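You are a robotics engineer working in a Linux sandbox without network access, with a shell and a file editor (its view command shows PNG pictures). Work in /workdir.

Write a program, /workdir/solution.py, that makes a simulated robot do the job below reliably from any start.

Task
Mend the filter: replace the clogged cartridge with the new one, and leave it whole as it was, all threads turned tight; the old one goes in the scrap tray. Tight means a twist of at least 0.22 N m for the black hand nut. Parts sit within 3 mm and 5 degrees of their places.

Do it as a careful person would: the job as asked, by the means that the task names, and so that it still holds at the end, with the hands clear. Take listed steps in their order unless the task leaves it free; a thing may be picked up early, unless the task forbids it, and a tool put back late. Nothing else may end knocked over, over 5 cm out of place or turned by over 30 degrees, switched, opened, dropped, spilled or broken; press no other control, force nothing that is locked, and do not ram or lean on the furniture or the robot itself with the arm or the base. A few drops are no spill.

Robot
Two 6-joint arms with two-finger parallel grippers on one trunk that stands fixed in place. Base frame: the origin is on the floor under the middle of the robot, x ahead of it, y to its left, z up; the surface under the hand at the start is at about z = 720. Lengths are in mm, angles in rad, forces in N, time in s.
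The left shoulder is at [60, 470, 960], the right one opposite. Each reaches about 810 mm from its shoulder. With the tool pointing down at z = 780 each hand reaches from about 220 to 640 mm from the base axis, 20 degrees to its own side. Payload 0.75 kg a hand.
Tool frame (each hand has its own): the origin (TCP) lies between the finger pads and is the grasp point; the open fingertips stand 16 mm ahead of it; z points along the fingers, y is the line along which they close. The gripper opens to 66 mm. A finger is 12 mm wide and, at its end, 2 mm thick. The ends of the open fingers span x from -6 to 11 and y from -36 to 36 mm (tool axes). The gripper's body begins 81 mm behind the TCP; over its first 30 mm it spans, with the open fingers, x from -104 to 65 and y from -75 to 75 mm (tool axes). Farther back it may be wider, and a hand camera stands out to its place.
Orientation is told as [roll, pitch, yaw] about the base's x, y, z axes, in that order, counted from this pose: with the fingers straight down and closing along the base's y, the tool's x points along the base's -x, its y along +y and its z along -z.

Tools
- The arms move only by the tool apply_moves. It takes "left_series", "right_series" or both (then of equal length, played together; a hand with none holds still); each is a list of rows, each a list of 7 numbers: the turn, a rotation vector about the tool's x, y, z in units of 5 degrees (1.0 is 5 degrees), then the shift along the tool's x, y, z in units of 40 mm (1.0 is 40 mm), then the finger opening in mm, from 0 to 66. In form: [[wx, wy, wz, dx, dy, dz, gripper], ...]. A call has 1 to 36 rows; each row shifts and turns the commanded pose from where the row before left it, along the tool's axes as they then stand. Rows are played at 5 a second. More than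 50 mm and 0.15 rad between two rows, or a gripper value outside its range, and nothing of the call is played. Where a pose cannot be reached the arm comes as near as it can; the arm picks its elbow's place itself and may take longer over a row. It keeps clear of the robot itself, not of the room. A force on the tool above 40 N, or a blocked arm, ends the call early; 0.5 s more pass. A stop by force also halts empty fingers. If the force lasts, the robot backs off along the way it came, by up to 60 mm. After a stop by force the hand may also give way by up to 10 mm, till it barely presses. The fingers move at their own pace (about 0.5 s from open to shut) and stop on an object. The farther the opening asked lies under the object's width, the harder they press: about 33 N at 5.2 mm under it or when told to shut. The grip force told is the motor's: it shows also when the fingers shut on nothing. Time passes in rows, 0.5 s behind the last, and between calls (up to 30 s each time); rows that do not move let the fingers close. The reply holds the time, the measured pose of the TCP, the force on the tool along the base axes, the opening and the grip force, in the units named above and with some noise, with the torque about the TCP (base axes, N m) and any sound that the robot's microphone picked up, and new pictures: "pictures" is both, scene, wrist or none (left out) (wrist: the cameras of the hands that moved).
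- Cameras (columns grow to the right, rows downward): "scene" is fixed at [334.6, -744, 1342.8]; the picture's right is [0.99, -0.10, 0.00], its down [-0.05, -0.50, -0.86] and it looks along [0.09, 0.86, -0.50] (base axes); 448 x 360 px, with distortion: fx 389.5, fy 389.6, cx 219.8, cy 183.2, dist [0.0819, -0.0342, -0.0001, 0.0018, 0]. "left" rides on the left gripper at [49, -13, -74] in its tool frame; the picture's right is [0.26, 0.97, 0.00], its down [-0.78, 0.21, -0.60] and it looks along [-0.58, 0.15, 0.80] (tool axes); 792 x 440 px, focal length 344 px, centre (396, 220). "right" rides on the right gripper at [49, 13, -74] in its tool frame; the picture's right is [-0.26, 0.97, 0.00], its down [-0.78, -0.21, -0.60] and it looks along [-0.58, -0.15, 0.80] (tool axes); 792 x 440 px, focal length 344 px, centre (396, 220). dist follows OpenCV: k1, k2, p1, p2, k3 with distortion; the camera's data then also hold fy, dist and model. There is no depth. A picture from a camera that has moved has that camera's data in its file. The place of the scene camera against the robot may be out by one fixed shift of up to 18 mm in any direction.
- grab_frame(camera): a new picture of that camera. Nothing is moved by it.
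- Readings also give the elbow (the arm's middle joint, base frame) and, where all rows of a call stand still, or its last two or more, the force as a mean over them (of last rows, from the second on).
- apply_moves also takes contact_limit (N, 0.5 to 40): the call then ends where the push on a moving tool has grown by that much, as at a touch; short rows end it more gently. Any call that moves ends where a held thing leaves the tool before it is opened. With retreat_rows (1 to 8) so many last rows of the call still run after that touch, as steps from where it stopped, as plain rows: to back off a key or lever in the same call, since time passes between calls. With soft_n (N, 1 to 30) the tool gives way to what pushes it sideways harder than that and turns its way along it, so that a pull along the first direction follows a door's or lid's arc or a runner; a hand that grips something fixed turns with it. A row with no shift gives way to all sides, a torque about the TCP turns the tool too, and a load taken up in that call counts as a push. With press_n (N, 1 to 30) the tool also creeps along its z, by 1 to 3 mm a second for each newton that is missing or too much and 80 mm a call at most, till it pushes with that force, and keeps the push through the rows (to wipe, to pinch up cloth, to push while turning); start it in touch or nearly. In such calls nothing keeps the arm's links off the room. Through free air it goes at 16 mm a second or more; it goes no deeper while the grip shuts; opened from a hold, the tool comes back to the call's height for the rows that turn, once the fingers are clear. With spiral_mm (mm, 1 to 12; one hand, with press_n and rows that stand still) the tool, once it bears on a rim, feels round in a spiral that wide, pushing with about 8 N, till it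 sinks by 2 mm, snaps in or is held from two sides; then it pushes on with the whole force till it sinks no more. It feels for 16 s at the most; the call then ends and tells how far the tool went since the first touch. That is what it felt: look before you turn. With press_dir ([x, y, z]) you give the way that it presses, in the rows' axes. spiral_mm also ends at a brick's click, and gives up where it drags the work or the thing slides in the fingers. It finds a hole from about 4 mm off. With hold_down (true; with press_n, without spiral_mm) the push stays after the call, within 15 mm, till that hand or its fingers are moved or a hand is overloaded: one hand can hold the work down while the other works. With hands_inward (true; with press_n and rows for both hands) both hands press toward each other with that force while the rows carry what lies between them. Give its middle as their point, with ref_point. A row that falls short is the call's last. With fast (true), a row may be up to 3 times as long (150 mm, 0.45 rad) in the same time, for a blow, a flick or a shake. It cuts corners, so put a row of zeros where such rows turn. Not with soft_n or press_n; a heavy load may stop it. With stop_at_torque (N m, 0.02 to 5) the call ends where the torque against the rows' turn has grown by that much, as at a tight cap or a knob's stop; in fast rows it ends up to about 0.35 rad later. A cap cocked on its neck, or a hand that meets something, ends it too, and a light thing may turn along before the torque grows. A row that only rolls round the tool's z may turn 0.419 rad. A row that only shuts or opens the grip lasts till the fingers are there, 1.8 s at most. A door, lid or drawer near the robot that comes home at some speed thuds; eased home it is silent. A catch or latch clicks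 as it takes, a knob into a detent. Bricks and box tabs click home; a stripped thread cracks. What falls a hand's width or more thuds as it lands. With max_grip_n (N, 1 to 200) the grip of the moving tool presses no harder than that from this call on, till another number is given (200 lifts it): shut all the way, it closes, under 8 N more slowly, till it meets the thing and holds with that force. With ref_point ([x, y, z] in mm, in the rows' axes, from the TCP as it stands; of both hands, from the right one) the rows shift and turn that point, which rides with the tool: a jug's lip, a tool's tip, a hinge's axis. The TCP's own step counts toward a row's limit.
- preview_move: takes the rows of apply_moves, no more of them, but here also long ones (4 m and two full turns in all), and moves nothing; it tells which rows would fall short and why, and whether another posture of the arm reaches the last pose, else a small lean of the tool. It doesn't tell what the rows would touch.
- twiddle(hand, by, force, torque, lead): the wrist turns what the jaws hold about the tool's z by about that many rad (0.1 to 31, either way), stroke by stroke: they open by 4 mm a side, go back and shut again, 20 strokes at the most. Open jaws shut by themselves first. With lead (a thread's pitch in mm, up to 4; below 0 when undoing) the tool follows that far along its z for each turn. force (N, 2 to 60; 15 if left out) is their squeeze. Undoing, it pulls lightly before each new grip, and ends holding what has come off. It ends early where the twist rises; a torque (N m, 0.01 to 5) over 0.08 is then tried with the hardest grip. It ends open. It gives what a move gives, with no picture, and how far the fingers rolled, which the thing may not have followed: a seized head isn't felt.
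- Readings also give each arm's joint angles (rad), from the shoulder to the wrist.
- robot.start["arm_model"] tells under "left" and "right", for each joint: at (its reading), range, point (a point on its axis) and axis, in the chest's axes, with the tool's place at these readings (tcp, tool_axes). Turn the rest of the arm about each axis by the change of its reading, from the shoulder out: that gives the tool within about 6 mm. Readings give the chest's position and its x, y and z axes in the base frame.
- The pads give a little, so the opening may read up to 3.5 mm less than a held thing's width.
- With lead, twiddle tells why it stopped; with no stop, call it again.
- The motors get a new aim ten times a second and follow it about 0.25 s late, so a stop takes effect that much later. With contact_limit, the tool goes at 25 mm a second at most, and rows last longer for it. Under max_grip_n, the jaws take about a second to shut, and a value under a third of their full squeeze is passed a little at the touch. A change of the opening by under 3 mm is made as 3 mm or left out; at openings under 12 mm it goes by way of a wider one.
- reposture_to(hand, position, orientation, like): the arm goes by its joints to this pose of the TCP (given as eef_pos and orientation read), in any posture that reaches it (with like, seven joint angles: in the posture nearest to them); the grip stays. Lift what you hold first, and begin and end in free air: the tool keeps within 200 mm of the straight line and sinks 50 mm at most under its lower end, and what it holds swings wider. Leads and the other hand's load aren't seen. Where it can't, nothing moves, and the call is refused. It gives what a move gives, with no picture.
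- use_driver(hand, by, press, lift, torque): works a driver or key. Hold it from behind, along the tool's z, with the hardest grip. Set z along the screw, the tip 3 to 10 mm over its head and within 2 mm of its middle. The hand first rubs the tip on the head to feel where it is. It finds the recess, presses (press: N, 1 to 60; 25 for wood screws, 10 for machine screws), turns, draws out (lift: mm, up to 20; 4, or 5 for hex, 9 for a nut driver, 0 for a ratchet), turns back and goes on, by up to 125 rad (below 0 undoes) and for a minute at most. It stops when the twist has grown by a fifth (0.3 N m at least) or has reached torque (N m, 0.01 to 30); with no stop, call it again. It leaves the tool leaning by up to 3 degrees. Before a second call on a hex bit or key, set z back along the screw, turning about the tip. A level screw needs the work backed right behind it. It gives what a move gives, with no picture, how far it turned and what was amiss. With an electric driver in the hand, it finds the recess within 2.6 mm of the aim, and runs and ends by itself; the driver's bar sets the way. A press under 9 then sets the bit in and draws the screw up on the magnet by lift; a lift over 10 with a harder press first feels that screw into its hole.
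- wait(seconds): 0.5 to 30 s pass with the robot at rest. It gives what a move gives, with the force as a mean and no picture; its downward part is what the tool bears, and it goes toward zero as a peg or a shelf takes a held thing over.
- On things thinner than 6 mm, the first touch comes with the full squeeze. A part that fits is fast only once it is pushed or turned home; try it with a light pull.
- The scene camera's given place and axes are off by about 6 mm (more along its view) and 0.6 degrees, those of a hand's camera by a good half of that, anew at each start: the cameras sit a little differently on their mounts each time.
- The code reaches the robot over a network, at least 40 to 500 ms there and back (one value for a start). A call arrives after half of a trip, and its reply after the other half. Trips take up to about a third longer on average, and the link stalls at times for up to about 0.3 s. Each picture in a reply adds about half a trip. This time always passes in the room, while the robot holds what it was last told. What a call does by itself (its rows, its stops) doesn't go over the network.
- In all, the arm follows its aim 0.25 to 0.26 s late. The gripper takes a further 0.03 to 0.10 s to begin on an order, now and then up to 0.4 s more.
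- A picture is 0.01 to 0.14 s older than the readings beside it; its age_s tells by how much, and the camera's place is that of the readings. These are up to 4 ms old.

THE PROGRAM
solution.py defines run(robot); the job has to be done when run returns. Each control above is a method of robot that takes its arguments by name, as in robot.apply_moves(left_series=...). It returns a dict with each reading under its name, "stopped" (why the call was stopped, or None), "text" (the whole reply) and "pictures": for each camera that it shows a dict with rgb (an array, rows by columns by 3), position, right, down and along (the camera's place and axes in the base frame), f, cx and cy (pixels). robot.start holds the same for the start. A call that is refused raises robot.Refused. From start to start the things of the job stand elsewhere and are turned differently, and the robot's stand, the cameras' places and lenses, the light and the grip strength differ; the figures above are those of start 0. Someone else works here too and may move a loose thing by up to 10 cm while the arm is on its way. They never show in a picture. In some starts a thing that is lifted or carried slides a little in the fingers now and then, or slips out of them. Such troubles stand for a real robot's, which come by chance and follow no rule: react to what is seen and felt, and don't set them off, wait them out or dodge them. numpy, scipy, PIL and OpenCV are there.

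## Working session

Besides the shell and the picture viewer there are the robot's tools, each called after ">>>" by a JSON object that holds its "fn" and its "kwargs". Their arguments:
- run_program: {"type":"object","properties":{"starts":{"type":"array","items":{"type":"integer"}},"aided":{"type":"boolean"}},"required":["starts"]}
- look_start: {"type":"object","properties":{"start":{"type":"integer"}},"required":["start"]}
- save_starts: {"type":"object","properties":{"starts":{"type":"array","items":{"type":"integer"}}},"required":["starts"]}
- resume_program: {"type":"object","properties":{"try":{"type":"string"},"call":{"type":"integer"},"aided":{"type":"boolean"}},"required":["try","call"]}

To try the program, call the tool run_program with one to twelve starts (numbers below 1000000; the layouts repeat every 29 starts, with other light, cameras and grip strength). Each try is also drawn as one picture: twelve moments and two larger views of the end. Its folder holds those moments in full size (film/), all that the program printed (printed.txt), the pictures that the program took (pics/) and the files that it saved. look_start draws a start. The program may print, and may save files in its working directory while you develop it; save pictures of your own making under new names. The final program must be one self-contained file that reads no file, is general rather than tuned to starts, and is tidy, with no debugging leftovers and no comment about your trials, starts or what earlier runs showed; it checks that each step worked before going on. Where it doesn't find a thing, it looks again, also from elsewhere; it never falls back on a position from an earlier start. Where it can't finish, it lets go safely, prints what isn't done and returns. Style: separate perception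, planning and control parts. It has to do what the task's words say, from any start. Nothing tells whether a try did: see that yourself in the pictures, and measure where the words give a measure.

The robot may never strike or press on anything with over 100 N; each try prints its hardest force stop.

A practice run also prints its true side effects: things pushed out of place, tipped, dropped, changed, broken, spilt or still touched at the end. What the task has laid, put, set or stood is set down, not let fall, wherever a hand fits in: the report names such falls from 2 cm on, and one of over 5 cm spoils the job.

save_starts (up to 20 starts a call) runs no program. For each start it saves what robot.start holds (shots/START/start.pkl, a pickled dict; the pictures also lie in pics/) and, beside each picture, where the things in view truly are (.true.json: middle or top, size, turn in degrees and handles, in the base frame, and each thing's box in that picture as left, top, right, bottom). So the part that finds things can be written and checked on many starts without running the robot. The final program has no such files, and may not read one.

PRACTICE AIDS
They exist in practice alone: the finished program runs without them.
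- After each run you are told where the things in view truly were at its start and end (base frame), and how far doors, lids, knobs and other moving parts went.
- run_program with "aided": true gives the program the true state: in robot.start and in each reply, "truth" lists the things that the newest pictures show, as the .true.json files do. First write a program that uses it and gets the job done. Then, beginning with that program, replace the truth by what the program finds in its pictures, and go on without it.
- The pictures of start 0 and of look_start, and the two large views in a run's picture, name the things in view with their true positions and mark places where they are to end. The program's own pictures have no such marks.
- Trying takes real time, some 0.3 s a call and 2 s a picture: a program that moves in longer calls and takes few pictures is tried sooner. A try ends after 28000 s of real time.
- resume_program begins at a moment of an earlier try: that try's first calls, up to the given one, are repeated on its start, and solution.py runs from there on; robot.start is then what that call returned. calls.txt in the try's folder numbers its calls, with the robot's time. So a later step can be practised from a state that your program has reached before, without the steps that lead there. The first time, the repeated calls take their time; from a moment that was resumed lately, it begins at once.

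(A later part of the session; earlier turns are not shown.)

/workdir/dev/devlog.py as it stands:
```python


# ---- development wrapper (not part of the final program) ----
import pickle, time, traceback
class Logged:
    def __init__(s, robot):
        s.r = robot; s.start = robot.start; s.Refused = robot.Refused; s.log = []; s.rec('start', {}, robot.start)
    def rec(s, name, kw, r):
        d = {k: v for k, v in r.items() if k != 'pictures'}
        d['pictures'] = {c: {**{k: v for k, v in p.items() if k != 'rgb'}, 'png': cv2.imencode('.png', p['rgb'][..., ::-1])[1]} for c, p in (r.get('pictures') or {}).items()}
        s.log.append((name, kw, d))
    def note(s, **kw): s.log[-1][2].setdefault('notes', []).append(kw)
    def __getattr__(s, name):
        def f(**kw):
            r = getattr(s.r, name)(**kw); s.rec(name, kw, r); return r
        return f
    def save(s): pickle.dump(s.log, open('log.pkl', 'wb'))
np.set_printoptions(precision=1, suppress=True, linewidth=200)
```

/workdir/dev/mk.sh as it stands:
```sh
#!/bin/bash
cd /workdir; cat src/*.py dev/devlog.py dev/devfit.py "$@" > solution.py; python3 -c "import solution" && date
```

>>> {"fn": "run_program", "kwargs": {"starts": [10], "aided": true}}

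```text
start 10: the program ran to its end; ended at 698 s after 361 calls; force stops 0; side effects: none; picture: runs/034_start10/film.png
truly, at the start (base frame, mm): water filter base middle [414.0, 44.0, 797.0], turned -68.0 degrees; new cartridge middle [599.0, -105.0, 770.0], turned 66.0 degrees; clear filter housing middle [390.0, 81.0, 805.0], turned -68.0 degrees; black hand nut middle [390.0, 81.0, 877.0], turned -68.0 degrees; clogged cartridge middle [390.0, 81.0, 804.0], turned -68.0 degrees; filter scrap top [610.0, 140.0, 724.0], turned -87.0 degrees; scrap tray middle [610.0, 140.0, 737.0], turned -87.0 degrees
truly, at the end (base frame, mm): water filter base middle [416.0, 49.0, 797.0], turned -65.0 degrees; new cartridge middle [390.0, 84.0, 804.0], turned 95.0 degrees; clear filter housing middle [390.0, 85.0, 805.0], turned -66.0 degrees; black hand nut middle [397.0, 303.0, 736.0], turned 4.0 degrees; clogged cartridge middle [612.0, 139.0, 774.0], turned -51.0 degrees; filter scrap top [610.0, 140.0, 724.0], turned -87.0 degrees
settles [20  6  3] calls 362 t 697.9
The drop new table+ 32 #203 | The drop new rod- 25 #220 | Trouble: the new cartridge has slipped out of the fingers | The drop hou rod- 23 #290 | Trouble: the housing has slipped out of the fingers | The drop nut table+ 43 #312 | Trouble: the nut has slipped out of the fingers | Trouble: the nut is not seen | Trouble: the nut is not seen | Trouble: the nut is not seen | Trouble: the nut is not seen | Not done: do the nut up tight; put the filter back in its place; get the hands clear.
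AT ['#221', '#294', '#313', '#325', '#335', '#345']
```

View /workdir/runs/034_start10/film.png

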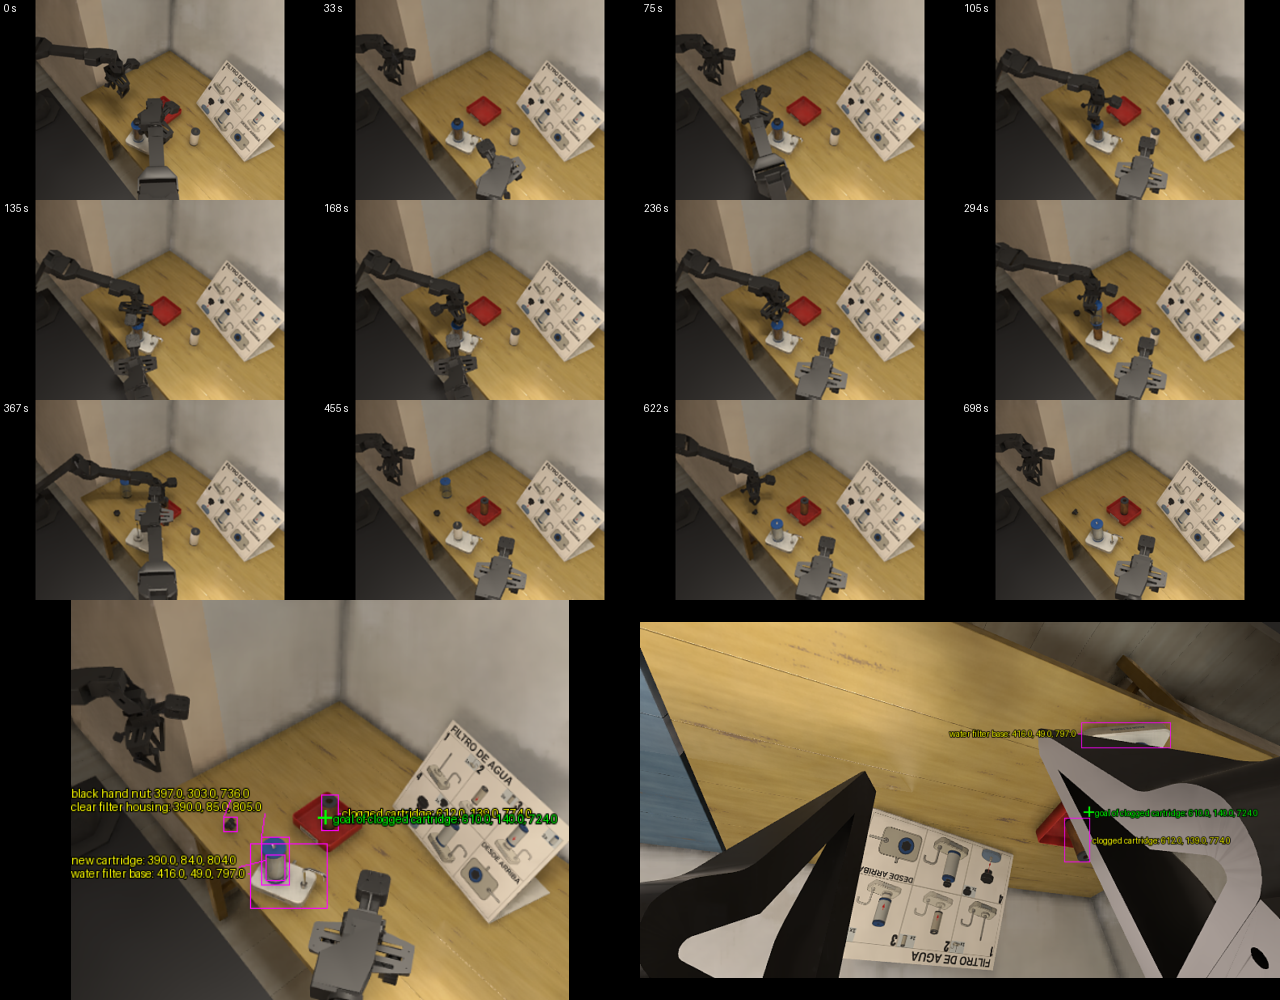

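```bash
cd /workdir && export OMP_NUM_THREADS=1 && python3 dev/tr.py 034_start10 195 215 | cut -c1-200; echo; python3 dev/tr.py 034_start10 308 335 | cut -c1-200
```

```text
195 look r rod [389.8 82.3 720 ] y-67 t0 N [400 291 733.] y-7 t0 H [530 381 779.] y-30 t0 est [390.7 81 ] y-67 nh 576.0
196 r n6 roll 0.00 g66 pos [573.3 -120 841.1] F [0 1 1.] Tz 0.01 q5 0.08 gap 66.1 
197 look r rod [389.8 82.3 720 ] y-67 t0 N [400 291 733.] y-7 t0 H [530 381 779.] y-30 t0 est [390.6 81 ] y-67 nh 576.0
198 r n6 roll -0.00 g66 pos [584.9 -112.4 821.9] F [-6 -6 0.] Tz -0.03 q5 0.08 gap 66.1 
199 r n6 roll -0.00 g66 pos [596.7 -102.1 798 ] F [-3 -4 1.] Tz -0.09 q5 0.06 gap 66.1 
200 r n4 roll 0.00 g66 pos [597 -102.3 798.1] F [-4 -3 1.] Tz -0.04 q5 0.06 gap 66.1 
201 r n2 roll 0.00 g0 pos [597.4 -102.5 798.2] F [-3 -3 1.] Tz -0.05 q5 0.06 gap 43.4 
202 r n6 roll -0.00 g0 pos [596.1 -104.5 830.6] F [13 8 -5.] Tz -0.01 q5 0.07 gap 43.4 
203 r n2 roll 0.00 g50 pos [596.3 -104.7 831 ] F [7 4 -6.] Tz 0.04 q5 0.07 gap 50.4 
204 r n2 roll 0.00 g0 pos [596.3 -104.4 831.6] F [8 5 0.] Tz 0.04 q5 0.07 gap 43.0 
205 look r rod [389.8 82.3 720 ] y-67 t0 N [400 291 733.] y-7 t0 H [530 381 779.] y-30 t0 est [390.6 81 ] y-67 nh 576.0
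206 reposture_to
207 r n24 roll -0.27 g0 pos [387.8 86.3 1002.2] F [3 7 4.] Tz 0.01 q5 0.17 gap 43.0 
208 look r rod [389.8 82.3 720 ] y-67 t0 N [400 291 733.] y-7 t0 H [530 381 779.] y-30 t0 est [390.7 81 ] y-67 nh 576.0
209 l n10 roll 0.20 g66 pos [208.1 251.2 973.3] F [2 -2 -2.] Tz -0.04 q5 0.40 gap 66.1 
210 look l rod [389.8 82.3 720 ] y-67 t0 N [400 291 733.] y-7 t0 H [530 381 779.] y-30 t0 est [390.5 81 ] y-67 nh 576.0
211 r n4 roll -0.01 g0 pos [389.5 84.8 997.7] F [4 8 2.] Tz -0.03 q5 0.17 gap 43.0 
212 look r rod [389.8 82.3 720 ] y-67 t0 N [400 291 733.] y-7 t0 H [530 381 779.] y-30 t0 est [390.5 81 ] y-67 nh 576.0
213 look l rod [389.8 82.3 720 ] y-67 t0 N [400 291 733.] y-7 t0 H [530 381 779.] y-30 t0 est [390.4 81 ] y-68 nh 576.0
214 r n4 roll 0.00 g0 pos [389.8 84.5 996.5] F [3 6 1.] Tz -0.01 q5 0.17 gap 43.0 

308 l n6 roll -0.00 g66 pos [400.8 293.2 751.4] F [1 -1 -1.] Tz 0.01 q5 0.03 gap 66.1 
309 l n4 roll -0.00 g66 pos [401.3 293.5 743.8] F [4 -1 -2.] Tz 0.08 q5 0.03 gap 66.1 
310 l n2 roll 0.00 g0 pos [401.1 293.7 743.9] F [-2 2 0.] Tz 0.06 q5 0.03 gap 35.0 
311 l n6 roll 0.00 g0 pos [401 293.6 787 ] F [0 0 -3.] Tz 0.01 q5 0.04 gap 35.0 
312 l n2 roll 0.00 g42 pos [400.6 292.7 787 ] F [2 -1 -4.] Tz -0.09 q5 0.02 gap 42.0 
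313 l n2 roll 0.00 g0 pos [400.7 292.8 787.1] F [4 -2 -4.] Tz 0.03 q5 0.03 gap 0.0 
314 reposture_to
315 l n2 roll 0.00 g66 pos [401.3 293.3 787.4] F [-1 0 -3.] Tz 0.08 q5 0.04 gap 65.8 
316 l n8 roll 0.01 g66 pos [400.5 291 857.4] F [7 -3 0.] Tz 0.05 q5 0.03 gap 65.8 
317 reposture_to
318 r n2 roll 0.00 g66 pos [269.8 -318.2 1060.6] F [-1 -2 -2.] Tz 0.01 q5 0.07 gap 65.8 
319 l n15 roll 0.02 g66 pos [221.9 336.2 1079.5] F [-1 2 -3.] Tz -0.02 q5 0.22 gap 65.8 
320 look l rod [389.5 84.4 720 ] y-65 t0 N [397 303 736.] y4 t58 H [390 85 805.] y-66 t0 est [399 66.5] y-66 nh 576.0
321 reposture_to
322 l n15 roll -0.06 g66 pos [393.9 306.7 840.7] F [-5 1 -0.] Tz 0.06 q5 0.03 gap 65.8 
323 look l rod [389.5 84.4 720 ] y-65 t0 N [397 303 736.] y4 t58 H [390 85 805.] y-66 t0 est [399.1 66.5] y-66 nh 576.0
324 l n6 roll -0.01 g66 pos [395.7 309 775 ] F [-3 3 -1.] Tz 0.05 q5 0.03 gap 65.8 
325 look l rod [389.5 84.4 720 ] y-65 t0 N [397 303 736.] y4 t58 H [390 85 805.] y-66 t0 est [399.1 66.5] y-66 nh 576.0
326 reposture_to
327 l n2 roll 0.00 g66 pos [396.1 308.6 775.3] F [-3 1 -1.] Tz 0.04 q5 0.03 gap 65.8 
328 l n8 roll 0.00 g66 pos [395.4 306.9 844.9] F [5 -3 -2.] Tz 0.03 q5 0.04 gap 65.8 
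329 reposture_to
330 r n2 roll 0.00 g66 pos [269.9 -318 1061.4] F [-2 -3 -4.] Tz 0.01 q5 0.07 gap 65.8 
331 l n15 roll 0.03 g66 pos [214.7 344.5 1078.1] F [-2 3 -3.] Tz -0.04 q5 0.25 gap 65.8 
332 look l rod [389.5 84.4 720 ] y-65 t0 N [397 303 736.] y4 t58 H [390 85 805.] y-66 t0 est [399.1 66.5] y-66 nh 576.0
333 reposture_to
334 l n16 roll -0.03 g66 pos [396 306.2 840.3] F [1 1 -4.] Tz 0.05 q5 0.03 gap 65.8 
```

```bash
cd /workdir && cp -r src bak/src_1229g && dev/mk.sh dev/full.py
```

```text
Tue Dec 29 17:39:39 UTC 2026
```

>>> {"fn": "run_program", "kwargs": {"starts": [1026,1028,1029,1031,1032,1033,1034,1035,1036,1038,1039,1042]}}

```text
start 1026: the program ran to its end; ended at 817 s after 412 calls; force stops 0; side effects: none; picture: runs/035_start1026/film.png
truly, at the start (base frame, mm): water filter base middle [439.0, -14.0, 797.0], turned -76.0 degrees; new cartridge middle [400.0, -295.0, 770.0], turned -80.0 degrees; clear filter housing middle [419.0, 25.0, 805.0], turned -76.0 degrees; black hand nut middle [419.0, 26.0, 877.0], turned -76.0 degrees; clogged cartridge middle [419.0, 25.0, 804.0], turned -76.0 degrees; filter scrap top [560.0, 190.0, 724.0], turned -87.0 degrees; scrap tray middle [560.0, 190.0, 737.0], turned -87.0 degrees
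truly, at the end (base frame, mm): water filter base middle [437.0, -10.0, 797.0], turned -72.0 degrees; new cartridge middle [416.0, 27.0, 804.0], turned 148.0 degrees; clear filter housing middle [415.0, 27.0, 805.0], turned -67.0 degrees; black hand nut middle [415.0, 27.0, 877.0], turned 91.0 degrees; clogged cartridge middle [565.0, 189.0, 774.0], turned -30.0 degrees; filter scrap top [560.0, 190.0, 724.0], turned -87.0 degrees
settles [28  9  4  4  0  1] calls 413 t 816.9
< height_over 0.73 | < height_over 0.15 | < height_over 1.07 | #389 twist 0.29 | #390 twist 0.42 | The filter is mended.
AT []

start 1028: the program ran to its end; ended at 722 s after 402 calls; force stops 0; side effects: none; picture: runs/035_start1028/film.png
truly, at the start (base frame, mm): water filter base middle [346.0, -227.0, 797.0], turned -134.0 degrees; new cartridge middle [373.0, -46.0, 770.0], turned 110.0 degrees; clear filter housing middle [369.0, -190.0, 805.0], turned -134.0 degrees; black hand nut middle [369.0, -190.0, 877.0], turned -134.0 degrees; clogged cartridge middle [369.0, -190.0, 804.0], turned -134.0 degrees; filter scrap top [460.0, 140.0, 724.0], turned -87.0 degrees; scrap tray middle [460.0, 140.0, 737.0], turned -87.0 degrees; leaflet middle [648.0, -196.0, 853.0], turned -108.0 degrees
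truly, at the end (base frame, mm): water filter base middle [351.0, -228.0, 797.0], turned -132.0 degrees; new cartridge middle [373.0, -190.0, 804.0], turned 103.0 degrees; clear filter housing middle [372.0, -190.0, 805.0], turned -125.0 degrees; black hand nut middle [372.0, -190.0, 877.0], turned 28.0 degrees; clogged cartridge middle [461.0, 141.0, 774.0], turned -111.0 degrees; filter scrap top [460.0, 140.0, 724.0], turned -87.0 degrees; scrap tray middle [460.0, 140.0, 737.0], turned -87.0 degrees
settles [36  5  1  0  1] calls 403 t 721.8
< height_over 0.11 | Trouble: the housing is not seen | < height_over 0.15 | < height_over 0.17 | #394 twist 0.40 | #395 twist 0.50 | The filter is mended.
AT ['#257']

start 1029: the program ran to its end; ended at 670 s after 394 calls; force stops 0; side effects: none; picture: runs/035_start1029/film.png
truly, at the start (base frame, mm): water filter base middle [334.0, -253.0, 797.0], turned -116.0 degrees; new cartridge middle [498.0, -166.0, 770.0], turned 131.0 degrees; clear filter housing middle [345.0, -211.0, 805.0], turned -116.0 degrees; black hand nut middle [345.0, -211.0, 877.0], turned -116.0 degrees; clogged cartridge middle [345.0, -211.0, 804.0], turned -116.0 degrees; filter scrap top [346.0, -22.0, 724.0], turned -87.0 degrees; scrap tray middle [346.0, -22.0, 737.0], turned -87.0 degrees
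truly, at the end (base frame, mm): water filter base middle [332.0, -247.0, 797.0], turned -118.0 degrees; new cartridge middle [344.0, -206.0, 804.0], turned 132.0 degrees; clear filter housing middle [344.0, -205.0, 805.0], turned -132.0 degrees; black hand nut middle [344.0, -205.0, 877.0], turned 37.0 degrees; clogged cartridge middle [346.0, -21.0, 774.0], turned -104.0 degrees; filter scrap top [346.0, -22.0, 724.0], turned -87.0 degrees
settles [25 16  1  1] calls 395 t 669.9
< height_over 0.32 | Trouble: the housing has slipped out of the fingers | < height_over -0.0 | < height_over 0.86 | #341 twist 0.13 | #386 twist 0.30 | #387 twist 0.48 | The filter is mended.
AT ['#247']

start 1031: the program ran to its end; ended at 696 s after 397 calls; force stops 0; side effects: none; picture: runs/035_start1031/film.png
truly, at the start (base frame, mm): water filter base middle [359.0, -20.0, 797.0], turned -134.0 degrees; new cartridge middle [451.0, -216.0, 770.0], turned 165.0 degrees; clear filter housing middle [382.0, 17.0, 805.0], turned -134.0 degrees; black hand nut middle [382.0, 17.0, 877.0], turned -134.0 degrees; clogged cartridge middle [382.0, 17.0, 804.0], turned -134.0 degrees; filter scrap top [560.0, 190.0, 724.0], turned -87.0 degrees
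truly, at the end (base frame, mm): water filter base middle [362.0, -16.0, 797.0], turned -135.0 degrees; new cartridge middle [386.0, 21.0, 804.0], turned -175.0 degrees; clear filter housing middle [386.0, 21.0, 805.0], turned -137.0 degrees; black hand nut middle [386.0, 21.0, 877.0], turned 25.0 degrees; clogged cartridge middle [563.0, 189.0, 774.0], turned -87.0 degrees; filter scrap top [560.0, 190.0, 724.0], turned -87.0 degrees
settles [18 13  6  1  1  1] calls 398 t 695.5
< height_over 0.13 | < height_over 0.68 | < height_over 0.00 | #389 twist 0.43 | The filter is mended.
AT []

start 1032: the program ran to its end; ended at 653 s after 378 calls; force stops 0; side effects: none; picture: runs/035_start1032/film.png
truly, at the start (base frame, mm): water filter base middle [401.0, -185.0, 797.0], turned -116.0 degrees; new cartridge middle [536.0, -413.0, 770.0], turned 149.0 degrees; clear filter housing middle [412.0, -143.0, 805.0], turned -116.0 degrees; black hand nut middle [412.0, -143.0, 877.0], turned -116.0 degrees; clogged cartridge middle [412.0, -143.0, 804.0], turned -116.0 degrees; filter scrap top [510.0, 140.0, 724.0], turned -87.0 degrees; scrap tray middle [510.0, 140.0, 737.0], turned -87.0 degrees; leaflet middle [730.0, 4.0, 853.0], turned -82.0 degrees
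truly, at the end (base frame, mm): water filter base middle [408.0, -184.0, 797.0], turned -112.0 degrees; new cartridge middle [416.0, -141.0, 804.0], turned -173.0 degrees; clear filter housing middle [416.0, -141.0, 805.0], turned -108.0 degrees; black hand nut middle [416.0, -141.0, 877.0], turned 68.0 degrees; clogged cartridge middle [511.0, 140.0, 774.0], turned -166.0 degrees; scrap tray middle [510.0, 140.0, 737.0], turned -87.0 degrees
settles [26  9  3  2] calls 379 t 652.9
< height_over 0.43 | < height_over 0.18 | < height_over -0.0 | #371 twist 0.48 | The filter is mended.
AT []

start 1033: the program ran to its end; ended at 803 s after 477 calls; force stops 0; side effects: none; picture: runs/035_start1033/film.png
truly, at the start (base frame, mm): water filter base middle [441.0, 5.0, 797.0], turned -110.0 degrees; new cartridge middle [511.0, -209.0, 770.0], turned -101.0 degrees; clear filter housing middle [447.0, 49.0, 805.0], turned -110.0 degrees; black hand nut middle [447.0, 49.0, 877.0], turned -110.0 degrees; clogged cartridge middle [447.0, 49.0, 804.0], turned -110.0 degrees; filter scrap top [560.0, 290.0, 724.0], turned -87.0 degrees; scrap tray middle [560.0, 290.0, 737.0], turned -87.0 degrees
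truly, at the end (base frame, mm): water filter base middle [426.0, 10.0, 797.0], turned -115.0 degrees; new cartridge middle [436.0, 52.0, 804.0], turned -85.0 degrees; clear filter housing middle [436.0, 52.0, 805.0], turned -111.0 degrees; black hand nut middle [436.0, 53.0, 877.0], turned 57.0 degrees; clogged cartridge middle [565.0, 289.0, 774.0], turned -79.0 degrees; scrap tray middle [560.0, 290.0, 737.0], turned -87.0 degrees
settles [32  9  3  1  3  5] calls 478 t 803.2
Trouble: the old cartridge has slipped out of the fingers | < height_over 0.58 | < height_over -0.2 | < height_over -0.3 | #454 twist 0.39 | #455 twist 0.48 | The filter is mended.
AT ['#191']

start 1034: the program ran to its end; ended at 915 s after 426 calls; force stops 0; side effects: none; picture: runs/035_start1034/film.png
truly, at the start (base frame, mm): water filter base middle [396.0, -88.0, 797.0], turned -77.0 degrees; new cartridge middle [547.0, -131.0, 770.0], turned 50.0 degrees; clear filter housing middle [377.0, -48.0, 805.0], turned -77.0 degrees; black hand nut middle [377.0, -48.0, 877.0], turned -77.0 degrees; clogged cartridge middle [377.0, -48.0, 804.0], turned -77.0 degrees; filter scrap top [560.0, 240.0, 724.0], turned -87.0 degrees; scrap tray middle [560.0, 240.0, 737.0], turned -87.0 degrees
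truly, at the end (base frame, mm): water filter base middle [396.0, -87.0, 797.0], turned -76.0 degrees; new cartridge middle [378.0, -48.0, 804.0], turned 54.0 degrees; clear filter housing middle [377.0, -48.0, 805.0], turned -82.0 degrees; black hand nut middle [377.0, -48.0, 877.0], turned 53.0 degrees; clogged cartridge middle [564.0, 238.0, 774.0], turned -35.0 degrees; filter scrap top [561.0, 240.0, 724.0], turned -87.0 degrees; scrap tray middle [561.0, 240.0, 737.0], turned -87.0 degrees
settles [22 11  3  3  1  2] calls 427 t 914.4
< height_over 0.28 | < height_over 2.05 | < height_over 0.65 | < height_over 0.57 | #415 twist 0.34 | #416 twist 0.41 | #417 twist 0.49 | The filter is mended.
AT []

start 1035: the program ran to its end; ended at 795 s after 420 calls; force stops 0; side effects: none; picture: runs/035_start1035/film.png
truly, at the start (base frame, mm): water filter base middle [361.0, -37.0, 797.0], turned -113.0 degrees; new cartridge middle [523.0, -115.0, 770.0], turned 85.0 degrees; clear filter housing middle [369.0, 6.0, 805.0], turned -113.0 degrees; black hand nut middle [369.0, 6.0, 877.0], turned -113.0 degrees; clogged cartridge middle [369.0, 6.0, 804.0], turned -113.0 degrees; filter scrap top [560.0, 90.0, 724.0], turned -87.0 degrees; scrap tray middle [560.0, 90.0, 737.0], turned -87.0 degrees
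truly, at the end (base frame, mm): water filter base middle [359.0, -32.0, 797.0], turned -113.0 degrees; new cartridge middle [367.0, 11.0, 804.0], turned 103.0 degrees; clear filter housing middle [367.0, 11.0, 805.0], turned -108.0 degrees; black hand nut middle [367.0, 11.0, 877.0], turned 7.0 degrees; clogged cartridge middle [563.0, 89.0, 774.0], turned -88.0 degrees; filter scrap top [560.0, 90.0, 724.0], turned -87.0 degrees
settles [22 11  2  3  1  5] calls 421 t 795.2
< approach False | < height_over 0.77 | < height_over 0.56 | < height_over 0.87 | #413 twist 0.45 | The filter is mended.
AT []

start 1036: the program ran to its end; ended at 657 s after 377 calls; force stops 0; side effects: none; picture: runs/035_start1036/film.png
truly, at the start (base frame, mm): water filter base middle [406.0, 13.0, 797.0], turned -126.0 degrees; new cartridge middle [532.0, -149.0, 770.0], turned -138.0 degrees; clear filter housing middle [423.0, 53.0, 805.0], turned -126.0 degrees; black hand nut middle [423.0, 53.0, 877.0], turned -126.0 degrees; clogged cartridge middle [423.0, 53.0, 804.0], turned -126.0 degrees; filter scrap top [560.0, 290.0, 724.0], turned -87.0 degrees
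truly, at the end (base frame, mm): water filter base middle [410.0, 10.0, 797.0], turned -122.0 degrees; new cartridge middle [425.0, 51.0, 804.0], turned -117.0 degrees; clear filter housing middle [425.0, 51.0, 805.0], turned -130.0 degrees; black hand nut middle [425.0, 51.0, 877.0], turned 32.0 degrees; clogged cartridge middle [562.0, 290.0, 774.0], turned -77.0 degrees; filter scrap top [560.0, 290.0, 724.0], turned -87.0 degrees; scrap tray middle [560.0, 290.0, 737.0], turned -87.0 degrees
settles [25  9  3  0  2  1] calls 378 t 656.5
< height_over 0.73 | < height_over 0.83 | < height_over 0.12 | #369 twist 0.34 | #370 twist 0.49 | The filter is mended.
AT []

start 1038: the program ran to its end; ended at 710 s after 463 calls; force stops 0; side effects: none; picture: runs/035_start1038/film.png
truly, at the start (base frame, mm): water filter base middle [354.0, -25.0, 797.0], turned -84.0 degrees; new cartridge middle [489.0, -20.0, 770.0], turned 130.0 degrees; clear filter housing middle [341.0, 17.0, 805.0], turned -84.0 degrees; black hand nut middle [341.0, 17.0, 877.0], turned -84.0 degrees; clogged cartridge middle [341.0, 17.0, 804.0], turned -84.0 degrees; filter scrap top [510.0, 240.0, 724.0], turned -87.0 degrees; scrap tray middle [510.0, 240.0, 737.0], turned -87.0 degrees
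truly, at the end (base frame, mm): water filter base middle [363.0, -12.0, 797.0], turned -75.0 degrees; new cartridge middle [343.0, 27.0, 804.0], turned 145.0 degrees; clear filter housing middle [343.0, 27.0, 805.0], turned -80.0 degrees; black hand nut middle [343.0, 27.0, 877.0], turned 88.0 degrees; clogged cartridge middle [514.0, 239.0, 774.0], turned -36.0 degrees; filter scrap top [510.0, 240.0, 724.0], turned -87.0 degrees; scrap tray middle [510.0, 240.0, 737.0], turned -87.0 degrees
settles [25 11  4  1  2  4] calls 464 t 710.4
< height_over 7.24 | < height_over 6.69 | < height_over 17.1 | < height_over 19.6 | < height_over 24.9 | < height_over 22.3 | < height_over 1.92 | < height_over -0.1 | < height_over -0.4 | #455 twist 0.53 | The filter is mended.
AT []

start 1039: the program ran to its end; ended at 808 s after 460 calls; force stops 0; side effects: none; picture: runs/035_start1039/film.png
truly, at the start (base frame, mm): water filter base middle [390.0, 3.0, 797.0], turned -67.0 degrees; new cartridge middle [609.0, -183.0, 770.0], turned -111.0 degrees; clear filter housing middle [365.0, 39.0, 805.0], turned -67.0 degrees; black hand nut middle [365.0, 39.0, 877.0], turned -67.0 degrees; clogged cartridge middle [365.0, 39.0, 804.0], turned -67.0 degrees; filter scrap top [510.0, 240.0, 724.0], turned -87.0 degrees; scrap tray middle [510.0, 240.0, 737.0], turned -87.0 degrees
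truly, at the end (base frame, mm): water filter base middle [396.0, -4.0, 797.0], turned -57.0 degrees; new cartridge middle [366.0, 27.0, 804.0], turned -76.0 degrees; clear filter housing middle [367.0, 27.0, 805.0], turned -54.0 degrees; black hand nut middle [366.0, 27.0, 877.0], turned 80.0 degrees; clogged cartridge middle [513.0, 239.0, 774.0], turned -16.0 degrees; filter scrap top [510.0, 240.0, 724.0], turned -87.0 degrees; scrap tray middle [510.0, 240.0, 737.0], turned -87.0 degrees
settles [23 16  4  3  0  1] calls 461 t 808.3
< height_over 0.83 | < height_over 3.52 | < height_over 15.0 | < height_over 17.3 | < height_over 16.1 | < height_over 19.2 | < height_over 15.6 | < height_over 0.54 | < height_over 1.10 | #453 twist 0.43 | The filter is mended.
AT []

start 1042: the program ran to its end; ended at 855 s after 449 calls; force stops 0; side effects: none; picture: runs/035_start1042/film.png
truly, at the start (base frame, mm): water filter base middle [456.0, -157.0, 797.0], turned -98.0 degrees; new cartridge middle [687.0, -171.0, 770.0], turned 7.0 degrees; clear filter housing middle [454.0, -113.0, 805.0], turned -98.0 degrees; black hand nut middle [454.0, -113.0, 877.0], turned -98.0 degrees; clogged cartridge middle [454.0, -113.0, 804.0], turned -98.0 degrees; filter scrap top [610.0, 140.0, 724.0], turned -87.0 degrees; scrap tray middle [610.0, 140.0, 737.0], turned -87.0 degrees
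truly, at the end (base frame, mm): water filter base middle [443.0, -146.0, 797.0], turned -106.0 degrees; new cartridge middle [447.0, -103.0, 804.0], turned 100.0 degrees; clear filter housing middle [447.0, -103.0, 805.0], turned -111.0 degrees; black hand nut middle [447.0, -103.0, 877.0], turned 72.0 degrees; clogged cartridge middle [614.0, 141.0, 774.0], turned -67.0 degrees; filter scrap top [610.0, 140.0, 724.0], turned -87.0 degrees
settles [22 12  6  2  2  3] calls 450 t 854.5
Trouble: the housing has slipped out of the fingers | < height_over 16.8 | < height_over 0.10 | < height_over 1.28 | < height_over 0.37 | #439 twist 0.32 | #440 twist 0.39 | #441 twist 0.46 | The filter is mended.
AT ['#142']
```

```bash
cd /workdir && export OMP_NUM_THREADS=1 && python3 dev/tr.py 035_start1029 243 256 | cut -c1-170; echo; python3 dev/tr.py 035_start1033 182 200 | cut -c1-170; echo;  python3 dev/tr.py 035_start1042 134 150 | cut -c1-170
```

```text
243 look r est [340.6 -211.4] y-113 nh 576.0
244 r n6 roll 0.00 g66 pos [411 -469.2 844.1] F [1 0 -2.] Tz -0.03 q5 -0.03 gap 66.0 
245 r n7 roll 0.00 g66 pos [415.3 -470.5 815.3] F [-2 -0 -0.] Tz -0.03 q5 -0.03 gap 66.0 
246 r n2 roll 0.00 g0 pos [415.2 -470.6 815.4] F [-6 -0 0.] Tz 0.03 q5 -0.02 gap 58.7 
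247 r n6 roll 0.00 g0 pos [416.8 -470.1 862.8] F [-2 -0 -2.] Tz 0.02 q5 -0.02 gap 0.0 stopped in row 6 (
248 reposture_to
249 l n2 roll 0.00 g66 pos [279.5 322.5 1064 ] F [0 1 -1.] Tz 0.02 q5 0.05 gap 66.0 
250 reposture_to
251 r n2 roll 0.00 g66 pos [416.3 -470.2 862.9] F [-1 -0 -1.] Tz 0.00 q5 -0.02 gap 65.7 
252 r n8 roll -0.01 g66 pos [405 -468 931.1] F [-6 -0 -4.] Tz 0.02 q5 -0.01 gap 65.7 
253 r n13 roll -0.02 g66 pos [241.1 -421.8 1082 ] F [0 1 2.] Tz -0.01 q5 0.22 gap 65.7 
254 look r est [340.6 -211.4] y-113 nh 576.0
255 reposture_to

182 l n6 roll -0.00 g66 pos [431.8 67.3 861.1] F [-3 4 0.] Tz 0.01 q5 -0.22 gap 65.9 
183 l n6 roll -0.00 g66 pos [433.7 63.5 831.3] F [4 -4 1.] Tz -0.05 q5 -0.22 gap 65.9 
184 r n12 roll -0.31 g66 pos [260.2 -126.9 979.9] F [0 2 1.] Tz -0.06 q5 0.19 gap 65.9 
185 look r est [434.2 65 ] y-109 nh 576.0
186 l n2 roll 0.00 g0 pos [433.9 63.2 831.4] F [0 -0 -1.] Tz -0.02 q5 -0.22 gap 43.0 
187 l n8 roll -0.00 g0 pos [433.7 63.9 845.2] F [11 -13 -2.] Tz -0.01 q5 -0.22 gap 43.0 
188 look r est [434.1 65.2] y-109 nh 576.0
189 l n11 roll 0.00 g0 pos [433.1 62.8 866.8] F [9 -9 -2.] Tz -0.08 q5 -0.21 gap 43.0 
190 look r est [434 65.2] y-109 nh 576.0
191 l n10 roll 0.01 g0 pos [431.7 62.6 931.4] F [1 -1 1.] Tz -0.01 q5 -0.21 gap 0.0 stopped in row 5 (
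192 reposture_to
193 l n2 roll 0.00 g66 pos [431.4 62.1 931.7] F [-8 7 -3.] Tz 0.02 q5 -0.21 gap 65.8 
194 reposture_to
195 r n2 roll 0.00 g66 pos [260.5 -126.9 980 ] F [2 3 -1.] Tz 0.00 q5 0.20 gap 65.9 
196 r n12 roll 0.31 g66 pos [266 -321.3 1059.3] F [-3 -1 -3.] Tz -0.03 q5 0.02 gap 65.9 
197 l n13 roll -0.16 g66 pos [278.7 161.5 1078.3] F [2 -2 1.] Tz -0.01 q5 0.09 gap 65.8 
198 look l est [434 65.] y-109 nh 576.0
199 l n10 roll -0.21 g66 pos [267.3 314 1063.4] F [3 -1 4.] Tz 0.02 q5 -0.02 gap 65.8 

134 r n7 roll -0.00 g66 pos [453.4 -112.6 841.1] F [4 5 0.] Tz 0.04 q5 0.06 gap 66.1 
135 l n15 roll 0.31 g66 pos [294.7 84.2 918.9] F [-2 2 -0.] Tz -0.05 q5 0.19 gap 66.1 
136 look l est [456.2 -112.6] y-97 nh 576.0
137 r n2 roll 0.00 g0 pos [453 -112.7 840.9] F [2 3 1.] Tz 0.01 q5 0.07 gap 58.5 
138 r n9 roll 0.00 g0 pos [452.1 -112.8 856.3] F [0 0 -4.] Tz -0.02 q5 0.07 gap 58.5 
139 look l est [456.1 -112.3] y-97 nh 576.0
140 r n10 roll 0.00 g0 pos [453.2 -111.8 878.3] F [11 10 -2.] Tz 0.02 q5 0.07 gap 58.5 
141 look l est [456.1 -112.2] y-97 nh 576.0
142 r n10 roll 0.00 g0 pos [453.2 -113.2 947.4] F [-1 -2 -0.] Tz -0.01 q5 0.07 gap 0.0 stopped in row 5 (
143 reposture_to
144 l n2 roll 0.00 g66 pos [295.1 83.7 919.6] F [0 1 -0.] Tz 0.11 q5 0.20 gap 66.1 
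145 l n8 roll 0.00 g66 pos [268.3 118.2 972 ] F [2 -4 -2.] Tz -0.05 q5 0.16 gap 66.1 
146 reposture_to
147 r n2 roll 0.00 g66 pos [452.8 -113.2 947.7] F [0 -1 -1.] Tz 0.02 q5 0.07 gap 65.7 
148 l n13 roll -0.31 g66 pos [259.9 325.8 1056.3] F [-5 1 -6.] Tz 0.01 q5 -0.05 gap 66.1 
149 r n12 roll 0.00 g66 pos [294.2 -202.3 1078.6] F [-1 -3 -3.] Tz 0.02 q5 0.19 gap 65.7 
```

```bash
cd /workdir && grep -n -E "height_over|line_up|lower|mount" runs/035_start1038/trace.txt | cut -c1-150 | head -60
```

```text
38:#134 lower  -> True [291.1 209.  741.7] Fz -3.2 Tz -0.1 gap 35.4 q5 -0.020 
57:#165 lower  -> True [313.6 368.7 813.6] Fz -0.5 Tz -0.06 gap 58.3 q5 -0.122 
75:#195 lower  -> True [511.2 236.8 799.9] Fz -2.0 Tz 0.03 gap 42.9 q5 -0.130 
89:#216 t364 > mount right new cartridge 
90:#216 t364 > line_up right new cartridge  130.00 
96:#234 lower  9.00 -> False [340.1  25.3 940.6] Fz -4.2 Tz -0.02 gap 43.1 q5 0.000 
97:#234 t386 > line_up right new cartridge  26.00 
100:#246 lower  4.50 -> True [339.5  24.2 839.3] Fz -3.4 Tz -0.03 gap 43.1 q5 -0.008 
101:#246 t403 > height_over right new cartridge 
104:    < height_over 7.241654739254045
105:#248 t403 > line_up right new cartridge  26.00 
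108:#260 lower  4.50 -> True [339.1  25.4 838.3] Fz -4.4 Tz -0.05 gap 43.1 q5 -0.010 
109:#260 t422 > height_over right new cartridge 
112:    < height_over 6.6916308385681305
113:#262 t422 > line_up right new cartridge  26.00 
116:#270 lower  4.50 -> True [341.8  25.7 848.8] Fz -3.6 Tz -0.01 gap 43.1 q5 -0.015 
117:#270 t434 > height_over right new cartridge 
120:    < height_over 17.193286125930513
121:#272 t434 > line_up right new cartridge  26.00 
124:#278 lower  4.50 -> True [337.5  25.6 851.1] Fz -3.9 Tz 0.02 gap 43.1 q5 -0.008 
125:#278 t442 > height_over right new cartridge 
128:    < height_over 19.604382908538128
129:#280 t442 > line_up right new cartridge  26.00 
132:#287 lower  4.50 -> True [340.   27.9 856.6] Fz -3.1 Tz 0.07 gap 43.1 q5 -0.002 
133:#287 t452 > height_over right new cartridge 
136:    < height_over 24.91989660624961
137:#289 t452 > line_up right new cartridge  26.00 
140:#298 lower  4.50 -> True [339.   23.2 854. ] Fz -5.6 Tz -0.03 gap 43.1 q5 -0.012 
141:#298 t464 > height_over right new cartridge 
144:    < height_over 22.305207212172036
145:#300 t464 > line_up right new cartridge  26.00 
148:#316 lower  4.50 -> True [342.2  29.4 833.7] Fz -1.2 Tz -0.03 gap 43.1 q5 -0.004 
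149:#316 t487 > height_over right new cartridge 
152:    < height_over 1.9286668358979568
166:#338 t522 > mount left housing 
167:#338 t522 > line_up left housing  134.00 
170:#347 lower  9.00 -> False [339.7  25.  929. ] Fz -3.9 Tz 0.03 gap 58.7 q5 0.022 
171:#347 t533 > line_up left housing  24.00 
174:#360 lower  4.50 -> True [341.6  23.8 837.6] Fz 0.4 Tz -0.09 gap 58.7 q5 0.027 
175:#360 t551 > height_over left housing 
178:    < height_over -0.11920355653887782
193:#383 t584 > mount left nut 
194:#383 t584 > line_up left nut  10.00 
197:#392 lower  4.50 -> True [342.   24.7 892.5] Fz -4.0 Tz 0.0 gap 35.0 q5 -2.578 
198:#392 t595 > height_over left nut 
201:    < height_over -0.44644774681614763
```

```bash
cd /workdir && export OMP_NUM_THREADS=1 && python3 dev/tr.py 035_start1038 224 318 | cut -c1-130; sed -n 96,104p runs/035_start1038/trace.txt | cut -c1-220
```

```text
224 r n4 roll 0.00 g0 pos [339.1 31.7 963.8] F [1 2 -5.] Tz -0.06 q5 -0.01 gap 43.1 
225 look r est [340.1 25.1] y-74 nh 576.0
226 look l est [340 25.1] y-74 nh 576.0
227 r n4 roll 0.00 g0 pos [338.8 31.8 964.5] F [5 9 -2.] Tz -0.01 q5 -0.01 gap 43.1 
228 r n4 roll 0.00 g0 pos [339.1 31.6 964.8] F [8 13 1.] Tz 0.01 q5 -0.01 gap 43.1 
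229 r n4 roll 0.00 g0 pos [340 31.3 964.9] F [11 17 2.] Tz 0.06 q5 -0.00 gap 43.1 
230 r n4 roll 0.00 g0 pos [339.7 30.8 965.4] F [5 10 -1.] Tz 0.04 q5 -0.00 gap 43.1 
231 r n4 roll 0.00 g0 pos [340.3 31.7 966 ] F [8 14 2.] Tz 0.03 q5 -0.00 gap 43.1 
232 r n4 roll -0.00 g0 pos [340 31.4 957.6] F [1 3 -3.] Tz -0.02 q5 0.00 gap 43.1 
233 r n4 roll 0.00 g0 pos [339.2 30.3 951.2] F [-6 -10 -6.] Tz -0.01 q5 0.00 gap 43.1 
234 r n4 roll 0.00 g0 pos [339.6 30.7 946.3] F [-5 -7 -4.] Tz -0.02 q5 0.00 gap 43.1 
235 r n10 roll 0.00 g0 pos [341 33.8 866.4] F [4 7 -1.] Tz -0.05 q5 -0.01 gap 43.1 
236 look r est [339.9 25.1] y-74 nh 576.0
237 look l est [339.9 25.1] y-74 nh 576.0
238 r n4 roll -0.00 g0 pos [340.4 32.2 865 ] F [-6 -8 -3.] Tz -0.02 q5 -0.01 gap 43.1 
239 r n4 roll 0.00 g0 pos [340.7 32.3 863.1] F [-1 0 -3.] Tz 0.02 q5 -0.01 gap 43.1 
240 r n6 roll -0.00 g0 pos [339.5 30.5 857.3] F [-1 -3 -6.] Tz 0.01 q5 -0.01 gap 43.1 
241 r n4 roll 0.00 g0 pos [341.9 31.9 857 ] F [-1 -1 -2.] Tz 0.04 q5 0.00 gap 43.1 
242 r n6 roll 0.00 g0 pos [340.4 29.4 850.7] F [7 11 -4.] Tz 0.03 q5 -0.00 gap 43.1 
243 r n4 roll -0.00 g0 pos [340.6 31.9 849.8] F [0 -2 -0.] Tz -0.01 q5 -0.01 gap 43.1 
244 r n6 roll -0.00 g0 pos [339.8 29.6 846.7] F [2 4 -4.] Tz 0.04 q5 -0.00 gap 43.1 
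245 r n4 roll 0.00 g0 pos [340.7 31.2 845.6] F [-3 -5 -2.] Tz 0.00 q5 -0.01 gap 43.1 
246 r n6 roll -0.00 g0 pos [340.2 30.2 844.5] F [1 3 -3.] Tz -0.03 q5 -0.01 gap 43.1 
247 look r est [340.1 25.2] y-74 nh 576.0
248 look l est [339.9 25.2] y-74 nh 576.0
249 r n5 roll 0.00 g0 pos [341.2 32.5 861.4] F [8 14 -2.] Tz 0.04 q5 -0.01 gap 43.1 
250 look r est [339.9 25.2] y-74 nh 576.0
251 look l est [339.9 25.2] y-74 nh 576.0
252 r n4 roll -0.00 g0 pos [340 31.3 858.4] F [-2 -4 -3.] Tz 0.00 q5 -0.01 gap 43.1 
253 r n4 roll 0.00 g0 pos [341.5 33.2 859 ] F [-2 -3 -1.] Tz -0.04 q5 -0.01 gap 43.1 
254 r n6 roll -0.00 g0 pos [340.1 31.2 855.7] F [1 3 -4.] Tz 0.01 q5 -0.01 gap 43.1 
255 r n4 roll 0.00 g0 pos [340.8 31.2 854.8] F [-4 -7 -1.] Tz -0.03 q5 -0.01 gap 43.1 
256 r n6 roll -0.00 g0 pos [339.8 29.1 851.4] F [4 7 -4.] Tz -0.01 q5 -0.01 gap 43.1 
257 r n4 roll 0.00 g0 pos [340.1 31.8 850 ] F [-7 -10 -2.] Tz 0.01 q5 -0.01 gap 43.1 
258 r n6 roll 0.00 g0 pos [339.7 30.5 846 ] F [2 2 -5.] Tz 0.05 q5 -0.01 gap 43.1 
259 r n4 roll -0.00 g0 pos [340.8 32.4 845.1] F [2 4 -0.] Tz 0.01 q5 -0.01 gap 43.1 
260 r n6 roll -0.00 g0 pos [340.1 31.4 843.5] F [-2 -5 -4.] Tz -0.05 q5 -0.01 gap 43.1 
261 look r est [339.8 25.3] y-74 nh 576.0
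262 look l est [339.7 25.3] y-74 nh 576.0
263 r n5 roll -0.00 g0 pos [342.7 30.7 860.6] F [2 5 -3.] Tz 0.01 q5 -0.02 gap 43.1 
264 look r est [339.8 25.3] y-74 nh 576.0
265 look l est [339.7 25.2] y-74 nh 576.0
266 r n4 roll -0.00 g0 pos [343.2 31.9 861.3] F [4 6 -1.] Tz 0.06 q5 -0.02 gap 43.1 
267 r n4 roll -0.00 g0 pos [343 32 859.7] F [-5 -8 -4.] Tz 0.01 q5 -0.02 gap 43.1 
268 r n6 roll 0.00 g0 pos [342.1 31.5 856.3] F [7 12 -4.] Tz 0.07 q5 -0.02 gap 43.1 
269 r n4 roll -0.00 g0 pos [343.8 32.8 856.6] F [-1 -3 -2.] Tz 0.03 q5 -0.02 gap 43.1 
270 r n6 roll 0.00 g0 pos [342.7 31.6 854 ] F [3 6 -4.] Tz -0.01 q5 -0.02 gap 43.1 
271 look r est [340.1 25.4] y-74 nh 576.0
272 look l est [339.8 25.3] y-74 nh 576.0
273 r n4 roll 0.00 g0 pos [339.4 32.2 861.1] F [5 7 -5.] Tz -0.01 q5 -0.01 gap 43.1 
274 look r est [339.9 25.3] y-74 nh 576.0
275 look l est [339.7 25.2] y-74 nh 576.0
276 r n4 roll 0.00 g0 pos [338.7 31.3 858.7] F [-2 -2 -1.] Tz 0.00 q5 -0.01 gap 43.1 
277 r n4 roll 0.00 g0 pos [339.9 33.4 859.3] F [-2 -4 -2.] Tz 0.02 q5 -0.01 gap 43.1 
278 r n6 roll -0.00 g0 pos [338.6 31.6 856.3] F [3 6 -4.] Tz 0.02 q5 -0.01 gap 43.1 
279 look r est [340 25.2] y-74 nh 576.0
280 look l est [339.7 25.1] y-74 nh 576.0
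281 r n4 roll 0.00 g0 pos [340.7 33.3 864.6] F [-5 -9 -4.] Tz -0.05 q5 -0.01 gap 43.1 
282 look r est [339.7 25.1] y-74 nh 576.0
283 look l est [339.6 25.1] y-74 nh 576.0
284 r n4 roll -0.00 g0 pos [340.8 33.3 863.9] F [0 -0 -1.] Tz 0.00 q5 -0.00 gap 43.1 
285 r n4 roll -0.00 g0 pos [341.1 33.5 864.2] F [1 2 -2.] Tz -0.01 q5 -0.00 gap 43.1 
286 r n4 roll 0.00 g0 pos [342 34.8 864.7] F [-2 -4 -2.] Tz 0.00 q5 -0.01 gap 43.1 
287 r n6 roll -0.00 g0 pos [341.1 33.8 861.7] F [2 4 -3.] Tz 0.07 q5 -0.01 gap 43.1 
288 look r est [339.6 25.1] y-74 nh 576.0
289 look l est [339.4 25.1] y-74 nh 576.0
290 r n4 roll 0.00 g0 pos [340.1 29.6 861.2] F [-2 -2 -6.] Tz -0.04 q5 -0.01 gap 43.1 
291 look r est [339.5 25.1] y-74 nh 576.0
292 look l est [339.5 25.1] y-74 nh 576.0
293 r n4 roll -0.00 g0 pos [340.8 30.8 862.1] F [3 6 -2.] Tz 0.03 q5 -0.01 gap 43.1 
294 r n4 roll 0.00 g0 pos [340.8 30.9 862.2] F [5 11 -3.] Tz 0.05 q5 -0.01 gap 43.1 
295 r n4 roll 0.00 g0 pos [340 29.2 861.4] F [-0 -1 -4.] Tz -0.03 q5 -0.01 gap 43.1 
296 r n4 roll 0.00 g0 pos [340.6 30.2 862 ] F [3 6 -2.] Tz -0.02 q5 -0.01 gap 43.1 
297 r n4 roll -0.00 g0 pos [341.1 30.6 861.9] F [-4 -6 -2.] Tz 0.04 q5 -0.01 gap 43.1 
298 r n6 roll -0.00 g0 pos [340.3 29.2 859.1] F [-2 -2 -6.] Tz -0.03 q5 -0.01 gap 43.1 
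299 look r est [339.7 25.2] y-74 nh 576.0
300 look l est [339.5 25.1] y-74 nh 576.0
301 r n4 roll 0.00 g0 pos [343.9 35.2 867.3] F [-0 -0 -0.] Tz 0.04 q5 -0.01 gap 43.1 
302 look r est [339.5 25.1] y-74 nh 576.0
303 look l est [339.5 25.1] y-74 nh 576.0
304 r n4 roll 0.00 g0 pos [343.9 35.6 867 ] F [3 5 -0.] Tz 0.01 q5 -0.01 gap 43.1 
305 r n4 roll 0.01 g0 pos [343.5 35 865.6] F [-7 -10 -3.] Tz -0.02 q5 -0.01 gap 43.1 
306 r n4 roll 0.00 g0 pos [343.8 35.6 866 ] F [-4 -6 -2.] Tz -0.04 q5 -0.01 gap 43.1 
307 r n4 roll -0.00 g0 pos [343.8 34.8 864.4] F [-2 -2 -1.] Tz -0.03 q5 -0.00 gap 43.1 
308 r n4 roll 0.00 g0 pos [344.2 35.2 861.2] F [-2 -3 -2.] Tz -0.01 q5 -0.00 gap 43.1 
309 r n4 roll 0.00 g0 pos [344.3 35.5 859.4] F [0 0 -0.] Tz 0.00 q5 0.01 gap 43.1 
310 r n6 roll 0.00 g0 pos [344 34.6 854.1] F [6 11 -4.] Tz 0.04 q5 0.01 gap 43.1 
311 r n4 roll -0.00 g0 pos [343.5 36 852 ] F [2 5 -1.] Tz -0.03 q5 -0.00 gap 43.1 
312 r n6 roll -0.00 g0 pos [343.2 35.2 847.1] F [5 6 -4.] Tz -0.01 q5 -0.00 gap 43.1 
313 r n4 roll 0.00 g0 pos [343.5 35.8 845.5] F [-3 -3 -0.] Tz -0.04 q5 0.00 gap 43.1 
314 r n6 roll 0.00 g0 pos [342.5 34.6 839.2] F [2 2 -5.] Tz 0.01 q5 -0.00 gap 43.1 
315 r n4 roll -0.00 g0 pos [343.5 35.5 838.8] F [-1 -2 3.] Tz 0.05 q5 -0.00 gap 43.1 
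316 r n6 roll 0.00 g0 pos [343.5 35.5 838.8] F [1 3 -1.] Tz -0.03 q5 -0.00 gap 43.1 
317 look r est [339.9 25.5] y-74 nh 576.0
#234 lower  9.00 -> False [340.1  25.3 940.6] Fz -4.2 Tz -0.02 gap 43.1 q5 0.000 
#234 t386 > line_up right new cartridge  26.00 
#236 r base 49 0.97 0.7 | new 222 0.83 0.3 | tray 48 0.98 1.4   [new  [ 0.5  1.7 63.4] lean 0.4]
#237 l base 132 0.79 0.5 | new 74 0.69 0.8 | new NO 75 0.73 0.3 | tray 197 0.85 1.0   [new  [ 0.7  1.8 63.4] lean 0.4]
#246 lower  4.50 -> True [339.5  24.2 839.3] Fz -3.4 Tz -0.03 gap 43.1 q5 -0.008 
#246 t403 > height_over right new cartridge 
#247 r base 56 0.97 0.3 | new 206 0.82 0.4 | tray 94 0.95 0.9   [new  [-1.  -2.3 41.3] lean 0.1]
#248 l base 132 0.78 0.4 | new 73 0.60 0.5 | new NO 73 0.58 0.3 | new NO 71 0.43 1.3 | new NO 73 0.30 2.2 | new NO 44 0.41 0.2 | new NO 44 0.07 0.2 | tray 199 0.86 0.9   [new  [-0.8 -2.2 41.2] lean 0.1]
    < height_over 7.241654739254045
```

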